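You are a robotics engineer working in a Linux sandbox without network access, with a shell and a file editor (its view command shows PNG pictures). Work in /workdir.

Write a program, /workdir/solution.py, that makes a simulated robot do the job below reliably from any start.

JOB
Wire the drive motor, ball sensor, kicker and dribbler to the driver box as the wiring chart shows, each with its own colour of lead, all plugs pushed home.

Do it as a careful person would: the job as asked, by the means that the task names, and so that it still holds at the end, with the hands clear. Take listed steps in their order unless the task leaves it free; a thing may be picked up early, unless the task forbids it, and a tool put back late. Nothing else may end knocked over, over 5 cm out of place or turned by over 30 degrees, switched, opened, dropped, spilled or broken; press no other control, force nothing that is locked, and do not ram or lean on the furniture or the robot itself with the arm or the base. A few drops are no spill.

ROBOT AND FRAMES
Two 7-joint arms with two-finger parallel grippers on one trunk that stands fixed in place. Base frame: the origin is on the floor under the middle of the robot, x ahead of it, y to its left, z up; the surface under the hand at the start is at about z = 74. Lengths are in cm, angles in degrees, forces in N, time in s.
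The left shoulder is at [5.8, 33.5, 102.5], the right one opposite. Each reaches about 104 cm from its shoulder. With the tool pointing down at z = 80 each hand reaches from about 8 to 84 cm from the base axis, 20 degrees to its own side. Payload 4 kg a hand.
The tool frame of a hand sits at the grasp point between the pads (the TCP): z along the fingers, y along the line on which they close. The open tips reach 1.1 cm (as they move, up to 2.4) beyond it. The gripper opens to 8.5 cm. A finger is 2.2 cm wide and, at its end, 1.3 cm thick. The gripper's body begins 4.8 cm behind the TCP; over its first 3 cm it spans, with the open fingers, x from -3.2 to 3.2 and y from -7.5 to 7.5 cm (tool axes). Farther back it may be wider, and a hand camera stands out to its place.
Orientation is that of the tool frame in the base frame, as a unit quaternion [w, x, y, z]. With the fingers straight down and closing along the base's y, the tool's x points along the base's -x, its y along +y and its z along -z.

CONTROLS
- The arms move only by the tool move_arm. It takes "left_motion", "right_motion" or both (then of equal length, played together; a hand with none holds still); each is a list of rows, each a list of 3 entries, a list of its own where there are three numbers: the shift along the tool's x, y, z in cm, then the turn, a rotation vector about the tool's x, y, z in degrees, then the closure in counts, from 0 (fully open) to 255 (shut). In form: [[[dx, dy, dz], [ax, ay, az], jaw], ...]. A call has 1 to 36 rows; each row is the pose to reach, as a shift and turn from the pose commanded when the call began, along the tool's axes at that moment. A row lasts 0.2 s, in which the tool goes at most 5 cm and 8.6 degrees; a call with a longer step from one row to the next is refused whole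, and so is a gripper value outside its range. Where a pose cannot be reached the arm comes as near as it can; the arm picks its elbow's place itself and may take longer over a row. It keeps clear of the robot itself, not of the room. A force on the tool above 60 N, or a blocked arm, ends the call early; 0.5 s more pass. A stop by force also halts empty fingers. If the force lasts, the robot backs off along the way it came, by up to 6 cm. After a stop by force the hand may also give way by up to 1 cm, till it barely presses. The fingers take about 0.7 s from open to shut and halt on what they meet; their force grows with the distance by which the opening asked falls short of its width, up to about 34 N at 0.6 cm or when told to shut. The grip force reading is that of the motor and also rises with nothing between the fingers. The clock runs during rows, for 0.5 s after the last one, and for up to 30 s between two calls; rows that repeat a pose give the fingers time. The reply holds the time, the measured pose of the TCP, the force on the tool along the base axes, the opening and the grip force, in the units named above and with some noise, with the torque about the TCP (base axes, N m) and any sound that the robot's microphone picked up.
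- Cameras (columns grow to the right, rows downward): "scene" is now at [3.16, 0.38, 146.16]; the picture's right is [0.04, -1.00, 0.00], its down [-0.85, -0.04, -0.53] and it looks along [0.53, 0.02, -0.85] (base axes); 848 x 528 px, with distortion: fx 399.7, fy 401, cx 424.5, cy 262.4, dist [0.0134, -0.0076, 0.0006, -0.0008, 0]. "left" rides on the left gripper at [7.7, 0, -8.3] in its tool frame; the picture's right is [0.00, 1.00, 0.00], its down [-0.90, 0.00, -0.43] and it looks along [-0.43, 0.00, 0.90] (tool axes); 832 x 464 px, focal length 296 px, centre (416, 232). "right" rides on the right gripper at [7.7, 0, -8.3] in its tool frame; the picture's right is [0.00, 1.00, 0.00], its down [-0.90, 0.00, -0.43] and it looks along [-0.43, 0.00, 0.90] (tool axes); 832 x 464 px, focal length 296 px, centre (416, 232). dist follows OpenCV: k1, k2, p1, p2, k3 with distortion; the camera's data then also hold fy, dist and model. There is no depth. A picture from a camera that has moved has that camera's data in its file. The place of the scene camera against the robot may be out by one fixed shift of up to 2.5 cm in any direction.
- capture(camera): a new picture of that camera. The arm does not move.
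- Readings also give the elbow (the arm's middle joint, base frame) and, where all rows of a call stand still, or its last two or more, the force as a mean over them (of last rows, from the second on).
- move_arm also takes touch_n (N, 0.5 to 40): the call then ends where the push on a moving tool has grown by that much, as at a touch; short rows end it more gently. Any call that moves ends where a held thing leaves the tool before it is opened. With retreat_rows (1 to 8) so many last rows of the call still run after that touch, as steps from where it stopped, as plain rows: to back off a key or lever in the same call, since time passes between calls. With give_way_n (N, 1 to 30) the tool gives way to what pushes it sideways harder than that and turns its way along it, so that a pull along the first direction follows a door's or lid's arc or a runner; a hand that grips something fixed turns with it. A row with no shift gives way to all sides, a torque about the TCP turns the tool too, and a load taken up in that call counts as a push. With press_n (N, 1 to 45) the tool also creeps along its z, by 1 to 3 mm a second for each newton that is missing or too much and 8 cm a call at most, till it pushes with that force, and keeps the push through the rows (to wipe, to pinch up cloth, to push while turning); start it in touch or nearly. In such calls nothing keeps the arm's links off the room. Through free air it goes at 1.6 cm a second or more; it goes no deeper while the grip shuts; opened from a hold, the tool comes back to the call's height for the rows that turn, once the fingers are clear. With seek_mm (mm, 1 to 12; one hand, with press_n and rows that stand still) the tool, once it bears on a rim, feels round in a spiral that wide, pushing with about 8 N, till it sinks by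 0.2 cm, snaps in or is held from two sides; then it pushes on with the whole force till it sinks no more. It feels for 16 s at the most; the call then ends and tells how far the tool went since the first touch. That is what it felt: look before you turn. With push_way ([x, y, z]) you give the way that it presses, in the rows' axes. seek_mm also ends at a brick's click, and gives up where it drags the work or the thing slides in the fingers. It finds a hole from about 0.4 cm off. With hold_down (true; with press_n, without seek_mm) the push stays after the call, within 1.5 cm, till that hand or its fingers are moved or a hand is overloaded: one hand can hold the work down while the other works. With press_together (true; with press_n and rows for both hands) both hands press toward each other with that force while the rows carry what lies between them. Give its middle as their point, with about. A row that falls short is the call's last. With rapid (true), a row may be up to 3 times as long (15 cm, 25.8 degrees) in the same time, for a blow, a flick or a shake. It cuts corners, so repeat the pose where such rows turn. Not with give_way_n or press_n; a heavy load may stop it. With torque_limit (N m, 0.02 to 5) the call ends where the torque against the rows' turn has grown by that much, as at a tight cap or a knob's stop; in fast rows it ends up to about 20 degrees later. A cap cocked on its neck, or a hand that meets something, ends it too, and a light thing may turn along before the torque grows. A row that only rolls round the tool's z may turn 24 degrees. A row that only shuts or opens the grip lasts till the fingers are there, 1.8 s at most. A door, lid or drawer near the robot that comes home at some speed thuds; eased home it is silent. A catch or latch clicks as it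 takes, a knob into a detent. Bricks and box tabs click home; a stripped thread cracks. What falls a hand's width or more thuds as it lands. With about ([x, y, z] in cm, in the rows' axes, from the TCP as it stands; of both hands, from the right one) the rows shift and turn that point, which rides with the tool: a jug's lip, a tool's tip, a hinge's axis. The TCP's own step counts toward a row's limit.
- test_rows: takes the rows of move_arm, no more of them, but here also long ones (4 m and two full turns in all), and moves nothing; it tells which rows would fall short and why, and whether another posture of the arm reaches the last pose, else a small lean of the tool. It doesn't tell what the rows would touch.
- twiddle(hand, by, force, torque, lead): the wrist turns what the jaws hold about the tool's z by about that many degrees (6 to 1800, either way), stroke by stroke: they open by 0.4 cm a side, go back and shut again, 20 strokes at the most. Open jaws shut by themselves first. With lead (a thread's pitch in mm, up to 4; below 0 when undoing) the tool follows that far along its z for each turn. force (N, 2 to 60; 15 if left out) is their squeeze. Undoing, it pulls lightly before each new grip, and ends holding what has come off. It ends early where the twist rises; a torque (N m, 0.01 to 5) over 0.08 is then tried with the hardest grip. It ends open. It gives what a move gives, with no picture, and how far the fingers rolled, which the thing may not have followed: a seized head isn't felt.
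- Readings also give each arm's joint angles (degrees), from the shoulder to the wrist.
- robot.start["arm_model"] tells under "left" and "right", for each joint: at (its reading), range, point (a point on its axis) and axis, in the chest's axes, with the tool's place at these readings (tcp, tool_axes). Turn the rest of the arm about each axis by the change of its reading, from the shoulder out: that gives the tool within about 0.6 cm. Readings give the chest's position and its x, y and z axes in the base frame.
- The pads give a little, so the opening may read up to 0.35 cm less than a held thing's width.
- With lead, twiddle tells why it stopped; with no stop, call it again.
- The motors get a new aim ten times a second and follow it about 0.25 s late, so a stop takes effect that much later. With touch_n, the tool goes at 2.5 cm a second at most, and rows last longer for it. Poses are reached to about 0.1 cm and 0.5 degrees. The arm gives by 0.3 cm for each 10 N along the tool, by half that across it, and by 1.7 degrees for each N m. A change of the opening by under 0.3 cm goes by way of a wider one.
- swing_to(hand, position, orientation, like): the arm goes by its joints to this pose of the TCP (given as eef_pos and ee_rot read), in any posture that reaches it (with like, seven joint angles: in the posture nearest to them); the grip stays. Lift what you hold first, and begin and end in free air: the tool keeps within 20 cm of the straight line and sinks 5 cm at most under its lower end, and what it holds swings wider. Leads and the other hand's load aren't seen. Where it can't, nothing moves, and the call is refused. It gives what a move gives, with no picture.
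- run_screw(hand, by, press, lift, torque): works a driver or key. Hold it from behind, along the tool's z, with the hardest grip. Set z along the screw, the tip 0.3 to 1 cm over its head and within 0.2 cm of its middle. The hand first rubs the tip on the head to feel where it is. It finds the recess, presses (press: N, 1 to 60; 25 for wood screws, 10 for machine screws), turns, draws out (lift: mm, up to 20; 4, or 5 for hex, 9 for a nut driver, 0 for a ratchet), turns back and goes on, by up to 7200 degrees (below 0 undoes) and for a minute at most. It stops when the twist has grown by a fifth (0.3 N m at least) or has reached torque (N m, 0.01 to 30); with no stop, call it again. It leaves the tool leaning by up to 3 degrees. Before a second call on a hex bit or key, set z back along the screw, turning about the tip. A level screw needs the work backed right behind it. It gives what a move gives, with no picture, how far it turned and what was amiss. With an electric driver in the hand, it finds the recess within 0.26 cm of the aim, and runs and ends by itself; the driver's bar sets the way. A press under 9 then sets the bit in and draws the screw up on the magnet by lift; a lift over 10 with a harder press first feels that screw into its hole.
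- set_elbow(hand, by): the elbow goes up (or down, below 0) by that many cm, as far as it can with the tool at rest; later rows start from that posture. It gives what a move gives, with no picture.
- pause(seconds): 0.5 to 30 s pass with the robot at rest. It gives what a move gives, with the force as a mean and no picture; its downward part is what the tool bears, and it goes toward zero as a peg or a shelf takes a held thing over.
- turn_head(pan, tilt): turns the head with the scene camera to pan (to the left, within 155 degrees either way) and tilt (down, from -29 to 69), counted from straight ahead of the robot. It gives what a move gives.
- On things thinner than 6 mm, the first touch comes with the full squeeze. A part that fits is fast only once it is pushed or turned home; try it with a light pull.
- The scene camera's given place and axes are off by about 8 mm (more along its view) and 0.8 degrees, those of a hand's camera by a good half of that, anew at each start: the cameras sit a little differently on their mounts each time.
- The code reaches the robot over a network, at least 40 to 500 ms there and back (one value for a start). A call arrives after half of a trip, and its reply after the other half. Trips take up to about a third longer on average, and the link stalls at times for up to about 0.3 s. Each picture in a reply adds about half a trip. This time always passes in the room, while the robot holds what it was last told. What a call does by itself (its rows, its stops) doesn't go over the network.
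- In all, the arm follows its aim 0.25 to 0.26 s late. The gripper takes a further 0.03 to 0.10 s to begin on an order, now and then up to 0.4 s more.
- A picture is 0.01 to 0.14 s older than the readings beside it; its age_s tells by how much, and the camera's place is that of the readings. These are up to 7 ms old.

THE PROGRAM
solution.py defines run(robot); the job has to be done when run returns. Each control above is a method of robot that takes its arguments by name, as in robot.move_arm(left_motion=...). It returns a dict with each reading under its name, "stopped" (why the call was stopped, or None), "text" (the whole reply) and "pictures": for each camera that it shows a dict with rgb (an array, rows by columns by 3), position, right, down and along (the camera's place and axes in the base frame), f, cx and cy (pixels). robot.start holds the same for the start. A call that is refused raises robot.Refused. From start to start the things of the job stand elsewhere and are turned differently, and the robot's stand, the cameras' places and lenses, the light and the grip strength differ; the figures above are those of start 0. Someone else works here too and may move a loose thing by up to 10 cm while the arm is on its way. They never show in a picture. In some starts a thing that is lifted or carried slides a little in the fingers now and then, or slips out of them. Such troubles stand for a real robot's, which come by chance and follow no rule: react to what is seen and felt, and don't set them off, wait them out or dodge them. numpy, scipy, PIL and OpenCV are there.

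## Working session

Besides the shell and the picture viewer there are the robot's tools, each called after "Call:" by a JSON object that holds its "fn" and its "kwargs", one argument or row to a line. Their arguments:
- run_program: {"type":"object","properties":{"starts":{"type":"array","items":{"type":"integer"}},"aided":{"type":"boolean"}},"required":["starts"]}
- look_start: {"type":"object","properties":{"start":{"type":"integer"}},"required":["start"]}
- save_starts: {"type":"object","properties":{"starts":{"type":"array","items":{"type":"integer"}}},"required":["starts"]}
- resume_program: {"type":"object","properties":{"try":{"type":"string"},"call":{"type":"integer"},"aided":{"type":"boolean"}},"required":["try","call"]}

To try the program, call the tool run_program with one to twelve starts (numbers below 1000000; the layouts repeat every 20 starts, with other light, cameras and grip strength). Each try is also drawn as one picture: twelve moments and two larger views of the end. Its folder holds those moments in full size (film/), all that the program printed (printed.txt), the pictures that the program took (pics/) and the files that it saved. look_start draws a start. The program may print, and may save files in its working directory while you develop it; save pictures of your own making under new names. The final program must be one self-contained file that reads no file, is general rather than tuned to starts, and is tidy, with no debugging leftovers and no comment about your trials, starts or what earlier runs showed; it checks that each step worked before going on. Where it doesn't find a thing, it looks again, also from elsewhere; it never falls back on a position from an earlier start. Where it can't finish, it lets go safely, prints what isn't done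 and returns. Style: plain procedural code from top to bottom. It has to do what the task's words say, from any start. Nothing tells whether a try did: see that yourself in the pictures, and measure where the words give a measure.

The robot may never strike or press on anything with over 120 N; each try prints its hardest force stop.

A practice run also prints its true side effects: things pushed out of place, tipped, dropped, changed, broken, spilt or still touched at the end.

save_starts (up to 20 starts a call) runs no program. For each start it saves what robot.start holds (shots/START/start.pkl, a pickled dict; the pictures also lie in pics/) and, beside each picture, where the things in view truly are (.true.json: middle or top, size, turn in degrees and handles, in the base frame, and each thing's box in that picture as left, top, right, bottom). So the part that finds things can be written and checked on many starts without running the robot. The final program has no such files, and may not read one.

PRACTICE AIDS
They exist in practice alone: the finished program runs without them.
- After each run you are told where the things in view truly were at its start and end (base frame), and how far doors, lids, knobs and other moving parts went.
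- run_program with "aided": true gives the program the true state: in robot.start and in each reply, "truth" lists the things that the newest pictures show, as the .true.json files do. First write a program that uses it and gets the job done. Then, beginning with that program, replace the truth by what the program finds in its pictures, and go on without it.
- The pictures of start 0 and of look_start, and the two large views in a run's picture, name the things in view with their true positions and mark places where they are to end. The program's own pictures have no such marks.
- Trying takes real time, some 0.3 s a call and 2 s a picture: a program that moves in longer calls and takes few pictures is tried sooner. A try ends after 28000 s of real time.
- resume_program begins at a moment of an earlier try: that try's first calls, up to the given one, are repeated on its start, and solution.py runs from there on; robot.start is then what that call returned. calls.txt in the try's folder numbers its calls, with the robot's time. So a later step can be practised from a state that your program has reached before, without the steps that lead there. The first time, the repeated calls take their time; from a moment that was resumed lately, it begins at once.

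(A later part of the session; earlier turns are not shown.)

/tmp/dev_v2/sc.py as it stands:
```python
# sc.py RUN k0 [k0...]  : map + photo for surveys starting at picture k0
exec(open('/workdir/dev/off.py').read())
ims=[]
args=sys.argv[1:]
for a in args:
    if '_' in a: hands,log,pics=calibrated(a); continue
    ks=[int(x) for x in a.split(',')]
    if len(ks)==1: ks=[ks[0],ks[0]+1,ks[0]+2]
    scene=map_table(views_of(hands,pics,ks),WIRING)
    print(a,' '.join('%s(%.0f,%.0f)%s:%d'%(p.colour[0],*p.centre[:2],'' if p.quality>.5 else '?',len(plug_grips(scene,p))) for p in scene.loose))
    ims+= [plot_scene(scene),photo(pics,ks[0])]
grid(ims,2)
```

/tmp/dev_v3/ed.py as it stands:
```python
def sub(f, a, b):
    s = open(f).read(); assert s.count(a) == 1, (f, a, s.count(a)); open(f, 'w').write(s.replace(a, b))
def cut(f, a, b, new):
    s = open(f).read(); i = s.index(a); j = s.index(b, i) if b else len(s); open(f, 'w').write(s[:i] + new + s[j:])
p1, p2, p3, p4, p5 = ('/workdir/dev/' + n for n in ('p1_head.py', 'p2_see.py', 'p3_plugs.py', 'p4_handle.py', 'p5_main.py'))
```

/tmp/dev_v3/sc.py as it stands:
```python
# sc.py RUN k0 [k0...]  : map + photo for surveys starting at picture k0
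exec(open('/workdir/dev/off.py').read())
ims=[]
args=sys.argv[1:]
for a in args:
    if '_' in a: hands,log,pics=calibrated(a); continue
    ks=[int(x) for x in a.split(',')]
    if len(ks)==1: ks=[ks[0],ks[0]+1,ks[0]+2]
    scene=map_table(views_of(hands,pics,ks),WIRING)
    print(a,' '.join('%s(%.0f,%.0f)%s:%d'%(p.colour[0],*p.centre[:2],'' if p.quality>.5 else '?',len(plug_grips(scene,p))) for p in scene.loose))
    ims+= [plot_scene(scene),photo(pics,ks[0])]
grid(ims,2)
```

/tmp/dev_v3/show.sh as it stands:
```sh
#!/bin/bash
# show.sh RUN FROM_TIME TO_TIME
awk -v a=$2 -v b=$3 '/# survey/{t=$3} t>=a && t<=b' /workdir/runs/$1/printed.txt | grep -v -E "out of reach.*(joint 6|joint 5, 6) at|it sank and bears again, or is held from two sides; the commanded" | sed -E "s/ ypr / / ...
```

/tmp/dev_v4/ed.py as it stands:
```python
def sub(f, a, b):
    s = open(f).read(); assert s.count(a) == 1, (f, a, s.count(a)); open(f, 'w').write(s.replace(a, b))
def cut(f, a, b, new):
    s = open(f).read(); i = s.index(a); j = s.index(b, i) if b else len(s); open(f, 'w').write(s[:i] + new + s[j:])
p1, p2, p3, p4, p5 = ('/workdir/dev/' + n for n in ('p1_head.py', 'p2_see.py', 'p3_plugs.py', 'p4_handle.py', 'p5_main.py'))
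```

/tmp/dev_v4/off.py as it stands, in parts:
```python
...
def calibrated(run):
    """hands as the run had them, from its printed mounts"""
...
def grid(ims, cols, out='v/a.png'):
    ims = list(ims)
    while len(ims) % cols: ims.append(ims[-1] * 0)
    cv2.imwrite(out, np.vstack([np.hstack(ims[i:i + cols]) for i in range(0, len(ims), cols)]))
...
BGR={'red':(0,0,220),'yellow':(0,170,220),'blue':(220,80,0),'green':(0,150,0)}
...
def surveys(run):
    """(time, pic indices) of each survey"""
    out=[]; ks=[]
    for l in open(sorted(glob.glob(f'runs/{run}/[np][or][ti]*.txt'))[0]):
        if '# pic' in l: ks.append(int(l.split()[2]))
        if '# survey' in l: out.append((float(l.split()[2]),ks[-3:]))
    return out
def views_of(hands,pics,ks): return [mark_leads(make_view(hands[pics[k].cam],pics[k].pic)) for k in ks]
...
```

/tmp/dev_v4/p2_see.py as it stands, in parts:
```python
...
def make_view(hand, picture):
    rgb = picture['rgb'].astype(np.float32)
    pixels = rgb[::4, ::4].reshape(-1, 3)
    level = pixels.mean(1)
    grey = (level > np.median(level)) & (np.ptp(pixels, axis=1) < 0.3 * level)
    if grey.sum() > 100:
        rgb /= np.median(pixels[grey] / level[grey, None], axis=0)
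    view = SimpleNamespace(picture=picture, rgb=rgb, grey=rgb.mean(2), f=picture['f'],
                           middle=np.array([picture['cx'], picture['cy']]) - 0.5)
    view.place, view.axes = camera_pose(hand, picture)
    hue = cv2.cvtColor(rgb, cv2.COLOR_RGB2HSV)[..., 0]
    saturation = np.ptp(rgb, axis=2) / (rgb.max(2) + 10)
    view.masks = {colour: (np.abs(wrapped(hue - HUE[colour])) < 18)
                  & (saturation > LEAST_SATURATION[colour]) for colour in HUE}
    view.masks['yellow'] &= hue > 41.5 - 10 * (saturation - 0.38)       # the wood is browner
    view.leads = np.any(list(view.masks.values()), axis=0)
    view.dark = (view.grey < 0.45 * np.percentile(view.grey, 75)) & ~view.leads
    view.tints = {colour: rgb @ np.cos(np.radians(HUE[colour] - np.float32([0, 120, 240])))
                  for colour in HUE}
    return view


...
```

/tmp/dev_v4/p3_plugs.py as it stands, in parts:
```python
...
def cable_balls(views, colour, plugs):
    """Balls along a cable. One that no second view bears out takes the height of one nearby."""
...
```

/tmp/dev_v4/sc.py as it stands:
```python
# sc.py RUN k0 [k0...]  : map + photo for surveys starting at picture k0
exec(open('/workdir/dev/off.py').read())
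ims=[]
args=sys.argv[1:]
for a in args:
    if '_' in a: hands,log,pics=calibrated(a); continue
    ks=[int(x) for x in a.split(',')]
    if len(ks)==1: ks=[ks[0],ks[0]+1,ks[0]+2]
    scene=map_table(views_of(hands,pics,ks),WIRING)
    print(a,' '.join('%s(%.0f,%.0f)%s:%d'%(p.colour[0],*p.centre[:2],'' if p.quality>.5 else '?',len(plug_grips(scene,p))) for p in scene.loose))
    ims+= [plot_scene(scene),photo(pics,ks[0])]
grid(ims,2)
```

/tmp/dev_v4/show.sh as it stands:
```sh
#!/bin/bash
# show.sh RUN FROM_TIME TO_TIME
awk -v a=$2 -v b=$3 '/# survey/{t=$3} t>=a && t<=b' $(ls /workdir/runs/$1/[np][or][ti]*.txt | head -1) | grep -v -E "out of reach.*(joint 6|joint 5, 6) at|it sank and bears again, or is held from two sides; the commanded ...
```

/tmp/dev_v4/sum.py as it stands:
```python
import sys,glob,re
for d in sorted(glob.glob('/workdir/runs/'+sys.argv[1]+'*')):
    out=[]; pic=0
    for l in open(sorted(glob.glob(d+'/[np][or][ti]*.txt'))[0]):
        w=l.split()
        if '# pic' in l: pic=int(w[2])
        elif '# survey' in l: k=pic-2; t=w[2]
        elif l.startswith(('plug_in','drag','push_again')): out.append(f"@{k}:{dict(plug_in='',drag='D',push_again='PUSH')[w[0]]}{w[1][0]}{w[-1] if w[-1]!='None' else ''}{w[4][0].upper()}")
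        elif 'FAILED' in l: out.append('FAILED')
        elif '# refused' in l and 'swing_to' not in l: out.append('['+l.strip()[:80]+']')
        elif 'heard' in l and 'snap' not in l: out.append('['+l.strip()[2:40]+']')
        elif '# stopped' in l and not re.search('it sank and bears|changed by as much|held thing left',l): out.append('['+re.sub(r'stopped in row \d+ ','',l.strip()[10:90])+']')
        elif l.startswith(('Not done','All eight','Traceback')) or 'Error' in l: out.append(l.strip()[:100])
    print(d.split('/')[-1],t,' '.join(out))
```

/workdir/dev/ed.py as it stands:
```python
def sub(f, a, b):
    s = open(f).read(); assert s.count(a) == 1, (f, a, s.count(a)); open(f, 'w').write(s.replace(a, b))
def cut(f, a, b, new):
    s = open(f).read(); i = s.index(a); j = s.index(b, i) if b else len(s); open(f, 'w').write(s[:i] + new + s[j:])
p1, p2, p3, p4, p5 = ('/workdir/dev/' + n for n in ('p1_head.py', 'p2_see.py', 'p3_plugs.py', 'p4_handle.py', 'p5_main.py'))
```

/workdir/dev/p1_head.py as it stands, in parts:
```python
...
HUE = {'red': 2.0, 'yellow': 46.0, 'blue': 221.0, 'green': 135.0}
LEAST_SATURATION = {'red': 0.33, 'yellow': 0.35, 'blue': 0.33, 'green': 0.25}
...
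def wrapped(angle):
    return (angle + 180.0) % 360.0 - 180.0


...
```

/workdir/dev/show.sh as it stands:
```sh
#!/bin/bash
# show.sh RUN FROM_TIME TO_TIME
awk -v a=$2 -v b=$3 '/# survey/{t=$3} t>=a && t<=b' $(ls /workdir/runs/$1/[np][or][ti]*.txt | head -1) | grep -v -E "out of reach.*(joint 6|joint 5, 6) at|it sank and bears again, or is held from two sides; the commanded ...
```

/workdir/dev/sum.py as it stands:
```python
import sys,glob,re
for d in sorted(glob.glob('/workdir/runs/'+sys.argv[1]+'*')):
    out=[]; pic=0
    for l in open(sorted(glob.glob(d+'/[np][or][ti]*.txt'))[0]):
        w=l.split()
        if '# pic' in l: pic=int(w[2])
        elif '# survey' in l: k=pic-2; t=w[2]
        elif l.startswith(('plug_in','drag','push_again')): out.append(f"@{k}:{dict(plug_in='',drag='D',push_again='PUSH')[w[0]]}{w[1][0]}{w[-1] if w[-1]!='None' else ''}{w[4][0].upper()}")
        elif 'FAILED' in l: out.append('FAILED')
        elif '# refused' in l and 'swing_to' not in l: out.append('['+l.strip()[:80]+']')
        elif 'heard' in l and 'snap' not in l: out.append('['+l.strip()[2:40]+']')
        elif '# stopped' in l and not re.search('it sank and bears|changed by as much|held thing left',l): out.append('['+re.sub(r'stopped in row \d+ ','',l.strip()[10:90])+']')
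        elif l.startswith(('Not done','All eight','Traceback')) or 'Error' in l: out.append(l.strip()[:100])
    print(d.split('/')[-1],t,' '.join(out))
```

```bash
cd /workdir && python3 dev/sum.py 019 | cut -c1-900; for r in 21 25 28 30 36 38; do echo == $r; grep -A16 SABOTAGE runs/019_start$r/notes.txt | grep -E "SABOTAGE|heard|survey" | cut -c1-150; done
```

```text
019_start21 1280.7 @15:DrL @19:DbL @23:DgR @27:y5R @37:DyR FAILED @41:DgR @45:DyR @49:DgR @53:y1R @59:b2L @65:b6R @71:r0L @77:r3L @83:g7R @89:g4R All eight plugs are home.
019_start25 935.8 [93 heard: thud, thud] @23:DbL @27:DrL @31:y5L @37:y1L @43:b2L @49:DbL FAILED @53:DbL @57:b6L @63:r0L @69:r3L Not done: nothing that is left can be seen and gripped.
019_start28 1412.9 @31:DgL @35:DyR FAILED @39:DgR @43:DgL [235 heard: thud, thud] @47:DyR @51:b2R @57:b6R @63:y1R @69:DyR @73:DyR FAILED @77:y5R @83:r0L @89:DrR @93:r3R Not done: nothing that is left can be seen and gripped.
019_start30 1506.5 @23:DgL @27:DgL @31:DyR @35:DrR @39:DgR @43:DgR @47:b2R @53:b6R @59:y1R @65:DgR @69:DyR @73:DyR FAILED [435 heard: thud] @77:PUSHb6R @82:y5R @88:g7R @94:g4R @100:r0L @106:r3R @112:PUSHb2R @117:PUSHg7R All eight plugs are home.
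019_start36 1832.5 @27:DgL @31:DyR @35:DgR @39:DrR @43:DrR @47:DrR @51:DrR @55:b2R @61:DrR @65:b6R @71:y5R @77:DyR @81:y1R @87:g4L @93:DgL @97:PUSHg4L @102:g7R FAILED @106:g7R FAILED @110:g7R FAILED @114:g7R FAILED @118:g7R FAILED @122:g7R FAILED @126:DgL @130:g7R @136:r3R @142:r0L All eight plugs are home.
019_start38 1441.0 @15:DyR @19:DrL @23:DyR @27:b2L @45:y5R @51:DbR FAILED @55:DbL FAILED @59:DbL FAILED @63:DbL FAILED @67:DbL @71:PUSHb2L @76:b6R @82:y1R @88:g7R @94:g4R @100:r0L @106:r3L All eight plugs are home.
== 21
SABOTAGE yellow [-39.          -3.77597969   3.5       ]
  # survey 478.1 {5: -0.08} 
== 25
SABOTAGE red [-39.          11.75486828   3.5       ]
  # survey 184.6 {} 
SABOTAGE green [-39.          -4.80977289   3.5       ]
  # 93 heard: thud, thud
  # survey 239.0 {} 
== 28
SABOTAGE red [-39.          13.17147456   3.5       ]
  # survey 213.8 {} 
SABOTAGE red [-39.          13.17786893   3.5       ]
  # survey 250.8 {} 
SABOTAGE red [-39.          13.17738279   3.5       ]
  # survey 283.7 {} 
SABOTAGE green [-39.         -10.50901353   3.5       ]
  # survey 372.8 {} 
== 30
SABOTAGE red [-39.          13.78517524   3.5       ]
  # survey 215.7 {} 
SABOTAGE green [-39.         -1.4165529   3.5      ]
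  # survey 270.8 {} 
== 36
SABOTAGE red [-39.          12.09173665   3.5       ]
  # survey 194.8 {} 
SABOTAGE red [-39.         12.0715073   3.5      ]
  # survey 229.8 {} 
SABOTAGE green [-39.         -10.54828171   3.5       ]
  # survey 316.9 {} 
== 38
SABOTAGE blue [-39.          3.7891967   3.5      ]
  # survey 434.1 {2: -0.1} 
SABOTAGE blue [-39.           3.81295991   3.5       ]
  # survey 460.4 {2: -0.09} 
SABOTAGE blue [-39.           3.81081944   3.5       ]
  # survey 548.7 {2: -0.1} 
```

```bash
cd /workdir && dev/show.sh 019_start28 370 620; python3 dev/sc.py 019_start28 31 35 39 43 47
```

```text
  # survey 372.8 {} 
      red [-27.46, 13.2, 0.72] [-72.0, -2.3, 0.3] q 1.00 
      red [-22.52, 14.8, 0.72] [-71.9, -2.0, -1.4] q 0.78 
      yellow [-6.34, -17.97, 0.71] [92.8, -0.3, 0.6] q 1.00 
      yellow [-11.54, -18.22, 0.7] [92.8, -1.4, -2.0] q 1.00 
      blue [-10.06, -2.35, 0.71] [-54.5, -1.3, -1.0] q 0.99 
      blue [-5.83, 0.69, 0.69] [-54.2, -0.7, 0.8] q 1.00 
      green [-18.92, -13.4, 0.63] [49.9, -1.7, 0.6] q 0.99
  # order ['blue', 'yellow', 'green', 'red'] []
drag green with the left hand None
  # step False -5.52 [-28.06, -24.76, 2.37] [62.99, 0.0, 0.0] [-7.28, -12.76, 2.37] 48.0 [[-14.92, 0.11], [-32.97, -26.8]]
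(p34 c145)   # cable grip [-28.0, -24.66, 2.37] [63.8, 0.0, 0.0] 1.29 6
  # down [0.08, -0.02, -0.03] [0.4, -0.7, 0.0]
  # first 0.54 0.0 [0.1, -0.4, -0.1]
  # gap 0.38 [0.0, 0.7, 1.2]
  # dragged True [-7.33, -12.55, 4.69] 0.33 [-0.7, 0.4, -1.5]
(p35 c158) (p36 c160) (p37 c162)   # survey 434.5 {} 
      red [-27.47, 13.18, 0.77] [-71.9, -2.0, 0.5] q 1.00 
      red [-22.52, 14.76, 0.78] [-71.8, -1.4, -0.8] q 0.83 
      yellow [-6.35, -17.96, 0.75] [92.5, 0.5, 0.5] q 0.99 
      yellow [-11.54, -18.22, 0.77] [93.1, -1.9, -2.1] q 1.00 
      blue [-9.61, -2.75, 0.77] [-54.9, -0.8, -0.8] q 1.00 
      blue [-5.84, 0.68, 0.74] [-53.9, 0.2, 0.4] q 0.99 
      green [-18.27, -8.67, 0.74] [18.2, -0.4, -1.5] q 0.98
  # order ['blue', 'yellow', 'green', 'red'] []
drag yellow with the right hand None
  # step False 1.91 [-5.96, -39.0, 2.37] [-120.54, 0.0, 0.0] [-13.03, -46.07, 2.37] 0.0 [[-12.95, -25.08], [-7.85, -25.61]]
(p38 c172)   # cable grip [-5.79, -38.84, 2.37] [-116.32, 0.0, 0.0] 0.95 11
  # stopped 176 stopped in row 10 (right hand): the force on the tool changed by as much as was asked; the commanded pose now 
  # down [-0.07, -0.05, 0.1] [-0.6, 0.2, 0.0]
  # first 0.67 0.8 [-0.4, 0.0, 0.9]
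  # FAILED
(p39 c184) (p40 c186) (p41 c188)   # survey 502.4 {} 
      red [-22.6, 14.76, 0.86] [-71.7, -3.2, -0.9] q 0.86 
      red [-27.54, 13.2, 0.88] [-71.9, -3.5, -0.4] q 0.90 
      yellow [-11.61, -18.27, 0.77] [93.2, -1.6, -3.3] q 0.95 
      yellow [-6.43, -18.05, 0.79] [92.8, -1.0, 0.1] q 0.92 
      blue [-9.71, -2.73, 0.81] [-55.3, -1.2, -0.9] q 0.94 
      blue [-5.96, 0.7, 0.79] [-54.3, -0.7, 3.7] q 0.93 
      green [-18.39, -8.73, 0.65] [17.9, 0.1, -1.1] q 0.95
  # order ['blue', 'yellow', 'green', 'red'] []
drag green with the right hand None
  # step False 3.15 [-27.18, -12.17, 2.41] [-155.71, 0.0, 0.0] [-7.38, -31.97, 2.41] 56.0 [[-8.53, -22.12], [-39.91, -22.63]]
(p42 c194)   # cable grip [-27.18, -12.3, 2.37] [-159.74, 0.0, 0.0] 1.32 4
  # stopped 197 stopped in row 10 (right hand): the force on the tool changed by as much as was asked; the commanded pose now 
  # down [0.1, 0.01, 0.11] [-0.6, -0.1, 0.1]
  # first 0.42 0.2 [-1.4, 0.4, 0.2]
  # gap 0.28 [0.5, 0.2, 0.5]
  # dragged True [-7.4, -32.08, 4.34] 0.28 [-0.5, 0.5, -0.1]
(p43 c208) (p44 c210) (p45 c212)   # survey 570.5 {} 
      red [-27.53, 13.18, 0.89] [-71.9, -3.2, 0.3] q 0.92 
      red [-22.6, 14.78, 0.88] [-71.8, -3.8, -0.4] q 0.81 
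      yellow [-17.02, -24.07, 0.87] [113.8, -1.3, 5.3] q 0.91 
      yellow [-6.39, -18.1, 0.81] [95.7, -1.0, 0.4] q 0.91 
      blue [-9.7, -2.73, 0.81] [-55.1, -1.6, -0.4] q 0.95 
      blue [-5.95, 0.69, 0.81] [-54.2, -0.7, 3.1] q 0.92 
      green [-12.25, -30.87, 0.62] [12.2, 0.9, -5.1] q 0.77
  # order ['blue', 'yellow', 'red', 'green'] [('green', 'yellow')]
drag green with the left hand None
  # step False -1.74 [-28.31, -32.78, 2.83] [-11.48, 0.0, 0.0] [-8.51, -12.98, 2.83] -56.0 [[-4.6, -29.59], [-34.32, -20.39]]
(p46 c224)   # cable grip [-28.19, -32.86, 2.82] [-10.89, 0.0, 0.0] 1.12 7
  # down [-0.03, -0.01, -0.01] [0.3, 0.1, -0.3]
  # first 0.52 0.0 [0.3, -0.5, -0.4]
  # gap 0.29 [0.5, -0.8, -0.3]
  # dragged True [-8.38, -13.0, 4.72] 0.29 [-0.3, -0.6, -1.1]
  # 235 heard: thud, thud
(p47 c236) (p48 c238) (p49 c241) 
31 r(-27,13):57 r(-23,15):0 y(-6,-18):57 y(-12,-18):57 b(-10,-2):57 b(-6,1):57 g(-19,-13):60
35 r(-27,13):57 r(-23,15):0 y(-6,-18):57 y(-12,-18):57 b(-10,-3):57 b(-6,1):57 g(-18,-9):57
39 r(-23,15):12 r(-28,13):57 y(-12,-18):57 y(-6,-18):57 b(-10,-3):57 b(-6,1):57 g(-18,-9):57
43 r(-28,13):57 r(-23,15):12 y(-17,-24):57 y(-6,-18):55 b(-10,-3):57 b(-6,1):57 g(-12,-31):0
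47 r(-27,13):57 r(-23,15):0 y(-17,-24):57 y(-6,-18):9 b(-10,-3):57 b(-6,1):57
```

View /workdir/v/a.png

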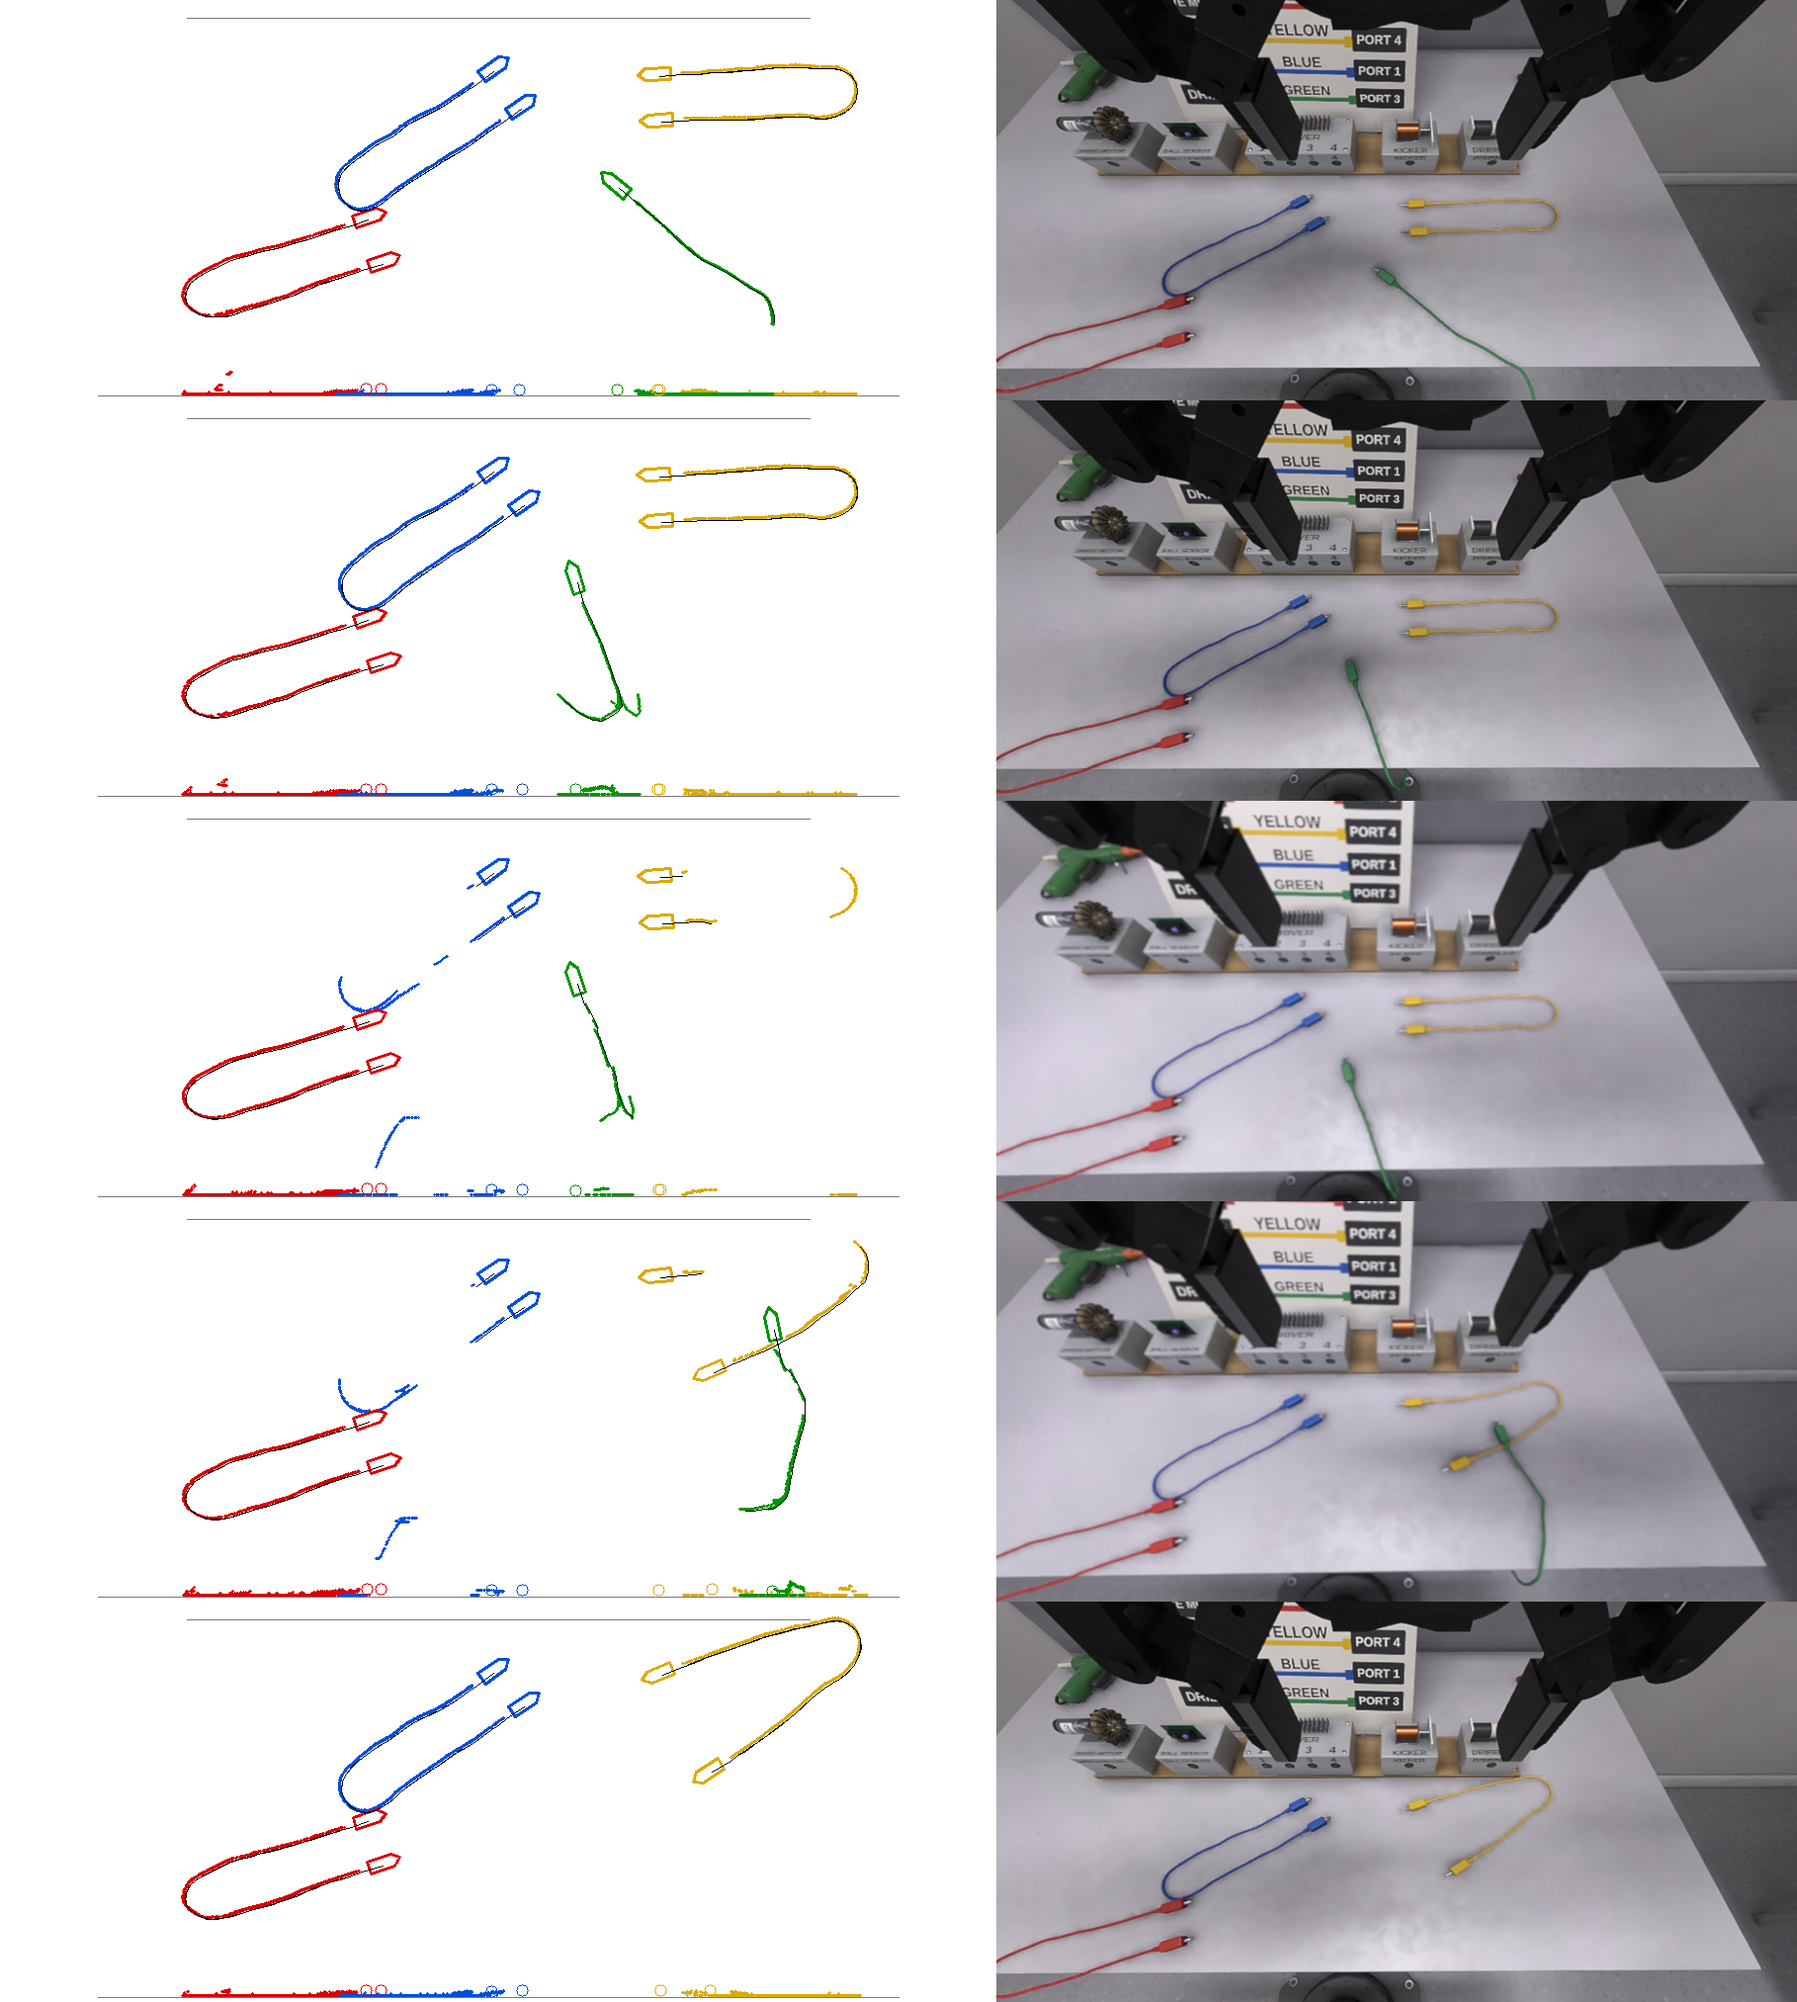

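```bash
cd /workdir && cat > dev/cover.py <<'EOF'
# cover.py PREFIX... : for surveys, how much cable each view shows (spine length on the table in cm), per camera
exec(open('/workdir/dev/off.py').read())
for pre in sys.argv[1:]:
  for d in sorted(glob.glob(f'runs/{pre}*')):
    run=d[5:]
    if not os.path.exists(d+'/log.pkl'): continue
    hands,log,pics=calibrated(run); done=set()
    for t,ks in surveys(run):
        cam=pics[ks[0]].cam
        if cam in done: continue
        done.add(cam)
        views=views_of(hands,pics,ks); out=[]
        for c in HUE:
            b=cable_balls(views,c,[])
            cells=len(np.unique(np.round(b[:,:2]/1.0),axis=0))
            pieces=[ndimage.label(v.masks[c][:, :], np.ones((3,3)))[1] for v in views]
            out.append('%s %3d %s'%(c[0],cells,[len(v.spines[c]) for v in views]))
        print(run,cam[0],ks[0],' | '.join(out),flush=True)
EOF
python3 dev/cover.py 019 018_start2 018_start3 | cut -c1-170
```

```text
019_start21 r 15 r  71 [606, 552, 620] | y  66 [551, 407, 633] | b  62 [532, 394, 528] | g  57 [665, 487, 661]
019_start21 l 19 r  63 [560, 413, 473] | y  67 [692, 438, 574] | b  67 [513, 345, 524] | g  60 [630, 600, 621]
019_start25 r 15 r  62 [514, 498, 705] | y  61 [396, 276, 485] | b  63 [435, 493, 328] | g  64 [712, 324, 758]
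019_start25 l 27 r  64 [558, 374, 467] | y  64 [531, 392, 521] | b  61 [656, 753, 549] | g  11 [208, 232, 270]
019_start28 r 15 r  63 [610, 490, 719] | y  28 [262, 175, 291] | b  35 [275, 329, 314] | g  43 [472, 377, 453]
019_start28 l 31 r  64 [462, 358, 598] | y  60 [577, 400, 597] | b  69 [559, 653, 497] | g  37 [434, 471, 473]
019_start30 r 15 r  60 [446, 430, 466] | y  64 [555, 418, 537] | b  62 [560, 632, 611] | g  61 [838, 773, 789]
019_start30 l 27 r  62 [419, 401, 477] | y  64 [561, 349, 579] | b  62 [487, 629, 568] | g  59 [828, 816, 693]
019_start36 r 15 r  64 [459, 479, 470] | y  63 [480, 484, 610] | b  60 [566, 610, 587] | g  64 [665, 675, 672]
019_start36 l 27 r  63 [412, 473, 514] | y  61 [357, 445, 349] | b  62 [612, 613, 614] | g  40 [574, 528, 490]
019_start38 r 15 r  65 [410, 331, 358] | y  29 [165, 98, 62] | b  35 [165, 59, 321] | g  37 [343, 179, 212]
019_start38 l 23 r  69 [447, 366, 371] | y  63 [387, 369, 322] | b  66 [367, 335, 484] | g  67 [498, 482, 481]
018_start20 r 15 r  56 [682, 616, 678] | y  63 [464, 509, 503] | b  62 [289, 564, 460] | g  24 [195, 331, 340]
018_start20 l 19 r  59 [496, 404, 493] | y  64 [489, 545, 545] | b  65 [424, 553, 372] | g  63 [536, 650, 788]
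018_start22 r 15 r  61 [406, 418, 505] | y  69 [556, 440, 384] | b  64 [576, 649, 542] | g  57 [845, 775, 535]
018_start22 l 19 r  60 [460, 419, 408] | y  68 [370, 424, 554] | b  70 [488, 648, 396] | g  58 [546, 618, 800]
018_start23 r 15 r  62 [498, 347, 624] | y  67 [452, 354, 555] | b  71 [427, 580, 549] | g  58 [593, 755, 845]
018_start23 l 61 r  61 [633, 489, 494] | y  61 [428, 372, 376] | b  62 [394, 376, 383] | g  45 [387, 339, 316]
018_start24 r 15 r  62 [618, 602, 581] | y  57 [316, 428, 411] | b  61 [352, 559, 431] | g  50 [349, 594, 381]
018_start24 l 49 r  64 [525, 436, 363] | y  66 [511, 474, 546] | b  63 [410, 563, 461] | g  63 [354, 682, 750]
018_start26 r 15 r  68 [384, 516, 459] | y  69 [610, 523, 642] | b  62 [490, 540, 493] | g  63 [688, 627, 584]
018_start26 l 29 r  70 [460, 452, 403] | y  68 [476, 553, 463] | b  61 [480, 577, 436] | g  58 [545, 606, 574]
018_start27 r 15 r  60 [489, 348, 432] | y  62 [450, 366, 421] | b  70 [521, 395, 461] | g  62 [594, 581, 793]
018_start27 l 19 r  58 [690, 571, 496] | y  49 [448, 375, 399] | b  48 [308, 456, 246] | g  21 [223, 452, 381]
018_start29 r 15 r  61 [487, 395, 533] | y  69 [543, 396, 532] | b  67 [510, 431, 592] | g  60 [732, 716, 691]
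018_start29 l 19 r  62 [465, 425, 447] | y  65 [455, 361, 476] | b  70 [557, 649, 377] | g  59 [570, 726, 582]
018_start31 r 15 r  67 [401, 393, 486] | y  65 [489, 355, 520] | b  63 [450, 374, 477] | g  69 [646, 562, 548]
018_start31 l 27 r  55 [528, 382, 398] | y  69 [480, 310, 332] | b  72 [490, 379, 410] | g  70 [503, 540, 506]
018_start32 r 15 r  62 [675, 491, 483] | y  73 [377, 489, 386] | b  54 [447, 483, 445] | g  59 [516, 693, 790]
018_start32 l 39 r  63 [475, 418, 482] | y  65 [606, 359, 380] | b  61 [527, 570, 430] | g  61 [757, 638, 505]
018_start33 r 15 r  61 [448, 468, 475] | y  59 [493, 392, 466] | b  65 [526, 612, 462] | g  60 [698, 667, 549]
018_start33 l 23 r  58 [496, 517, 543] | y  69 [614, 641, 374] | b  68 [562, 673, 531] | g  63 [790, 721, 617]
018_start34 r 15 r  58 [546, 598, 619] | y  68 [603, 557, 479] | b  61 [631, 614, 537] | g  62 [883, 616, 498]
018_start34 l 31 r  70 [436, 371, 505] | y  61 [609, 368, 343] | b  63 [707, 630, 553] | g  66 [741, 603, 488]
018_start35 r 15 r  65 [541, 342, 489] | y  71 [455, 392, 374] | b  56 [460, 651, 368] | g  65 [545, 749, 483]
018_start35 l 33 r  65 [521, 449, 543] | y  62 [296, 370, 572] | b  61 [400, 485, 470] | g  62 [559, 687, 760]
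```

```bash
cd /workdir && cat > /tmp/m.py <<'EOF'
exec(open('/workdir/dev/off.py').read())
ims=[]
for run,k in (('019_start38',15),('018_start20',15),('018_start27',20),('019_start28',39)):
    hands,log,pics=calibrated(run)
    v=make_view(hands[pics[k].cam],pics[k].pic)
    rgb=v.rgb; hue=cv2.cvtColor(rgb, cv2.COLOR_RGB2HSV)[...,0]; sat=np.ptp(rgb,axis=2)/(rgb.max(2)+10)
    a=np.clip(rgb,0,255).astype(np.uint8)[...,::-1]
    s=cv2.cvtColor(np.dstack([hue,np.clip(sat*3,0,1),np.ones_like(sat)]).astype(np.float32),cv2.COLOR_HSV2BGR)*255
    m=np.full_like(a,255)
    for c in HUE: m[v.masks[c]]=BGR[c]
    ims+=[x[::-1,::-1][150:].astype(np.uint8) for x in (s,m)]
    t=sat[50:200,200:600]; print(run,np.percentile(t,[50,75,90]), np.median(rgb[50:200,200:600].reshape(-1,3),axis=0))
grid(ims,2)
EOF
python3 /tmp/m.py
```

```text
019_start38 [0.01 0.01 0.02] [176.02 176.05 175.96]
018_start20 [0.01 0.01 0.02] [159.68 159.16 159.16]
018_start27 [0.01 0.01 0.06] [167.69 168.32 168.  ]
019_start28 [0.01 0.01 0.01] [187.15 186.48 187.32]
```

View /workdir/v/a.png

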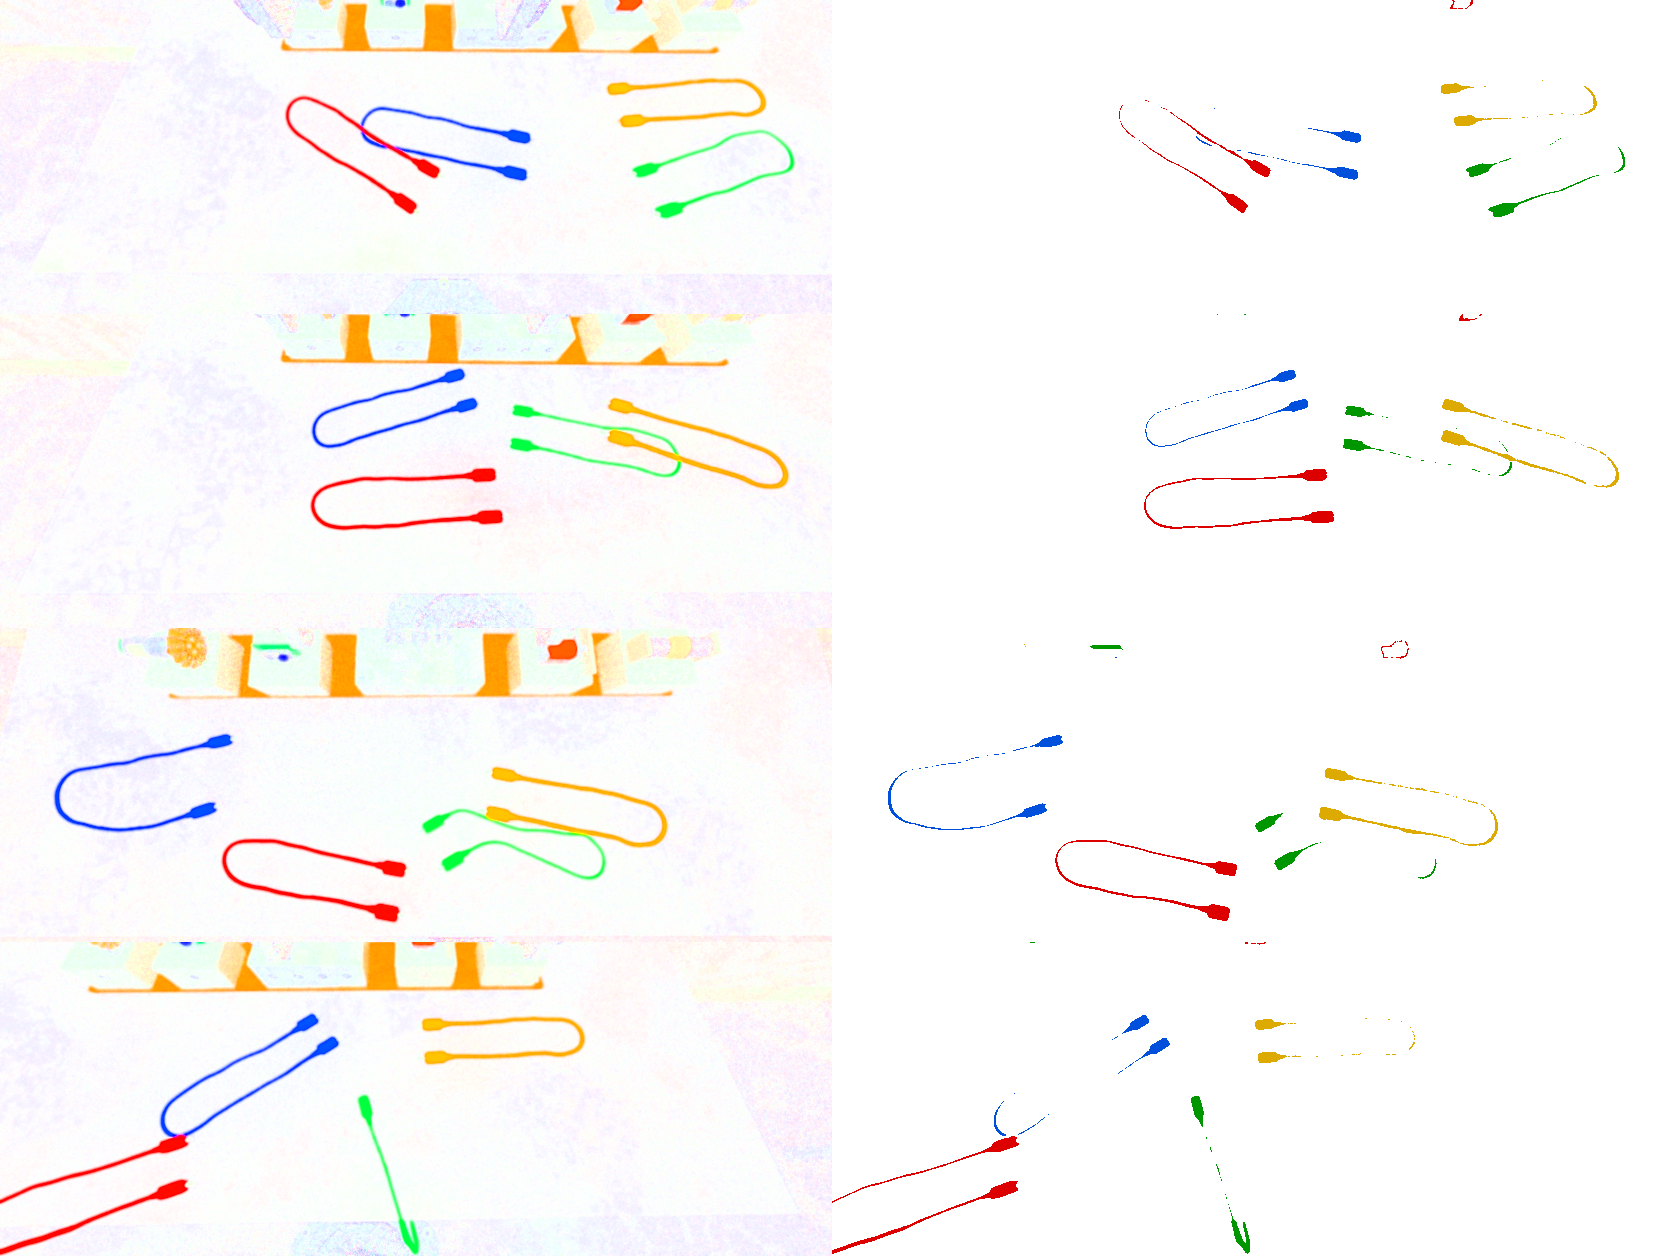

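```bash
cd /workdir && cat > /tmp/e2.py <<'EOF'
exec(open('/workdir/dev/ed.py').read())
sub(p2, '''    view.masks = {colour: (np.abs(wrapped(hue - HUE[colour])) < 18)
                  & (saturation > LEAST_SATURATION[colour]) for colour in HUE}
''', '''    crest = 0.75 * ndimage.maximum_filter(saturation, 7)                # blur pales a thin cable
    view.masks = {colour: (np.abs(wrapped(hue - HUE[colour])) < 18)
                  & (saturation > np.clip(crest, least / 2, least))
                  for colour, least in LEAST_SATURATION.items()}
''')
EOF
python3 /tmp/e2.py && python3 /tmp/m.py && python3 dev/cover.py 019_start28 019_start38 018_start20 018_start27 018_start23 018_start24 018_start34| cut -c1-170
```

```text
019_start38 [0.01 0.01 0.02] [176.02 176.05 175.96]
018_start20 [0.01 0.01 0.02] [159.68 159.16 159.16]
018_start27 [0.01 0.01 0.06] [167.69 168.32 168.  ]
019_start28 [0.01 0.01 0.01] [187.15 186.48 187.32]
019_start28 r 15 r  63 [622, 536, 708] | y  28 [308, 193, 309] | b  68 [703, 714, 606] | g  71 [816, 723, 827]
019_start28 l 31 r  64 [462, 358, 598] | y  59 [599, 470, 593] | b  69 [570, 653, 507] | g  37 [437, 479, 473]
019_start38 r 15 r  69 [600, 464, 408] | y  32 [179, 118, 74] | b  61 [503, 461, 614] | g  62 [627, 618, 680]
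019_start38 l 23 r  69 [453, 366, 371] | y  63 [387, 369, 322] | b  66 [367, 335, 484] | g  67 [498, 482, 482]
018_start20 r 15 r  56 [703, 623, 683] | y  63 [476, 526, 501] | b  69 [584, 722, 719] | g  64 [583, 733, 779]
018_start20 l 19 r  59 [508, 444, 504] | y  64 [489, 545, 545] | b  65 [424, 553, 372] | g  63 [535, 650, 788]
018_start27 r 15 r  60 [489, 348, 432] | y  62 [450, 377, 463] | b  70 [532, 395, 467] | g  62 [603, 582, 794]
018_start27 l 19 r  60 [749, 602, 514] | y  48 [459, 388, 443] | b  65 [654, 744, 547] | g  60 [659, 845, 832]
018_start23 r 15 r  62 [498, 347, 624] | y  67 [464, 354, 555] | b  71 [427, 580, 549] | g  58 [593, 755, 841]
018_start23 l 61 r  61 [655, 490, 494] | y  62 [432, 377, 375] | b  63 [480, 485, 496] | g  64 [654, 716, 690]
018_start24 r 15 r  62 [622, 603, 583] | y  57 [323, 504, 447] | b  62 [552, 617, 580] | g  57 [655, 730, 660]
018_start24 l 49 r  64 [525, 436, 363] | y  66 [511, 488, 546] | b  63 [410, 563, 461] | g  63 [361, 682, 751]
018_start34 r 15 r  58 [546, 598, 619] | y  68 [603, 557, 479] | b  61 [635, 624, 543] | g  61 [905, 625, 498]
018_start34 l 31 r  70 [436, 371, 505] | y  61 [619, 375, 353] | b  62 [713, 630, 565] | g  66 [766, 623, 493]
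```

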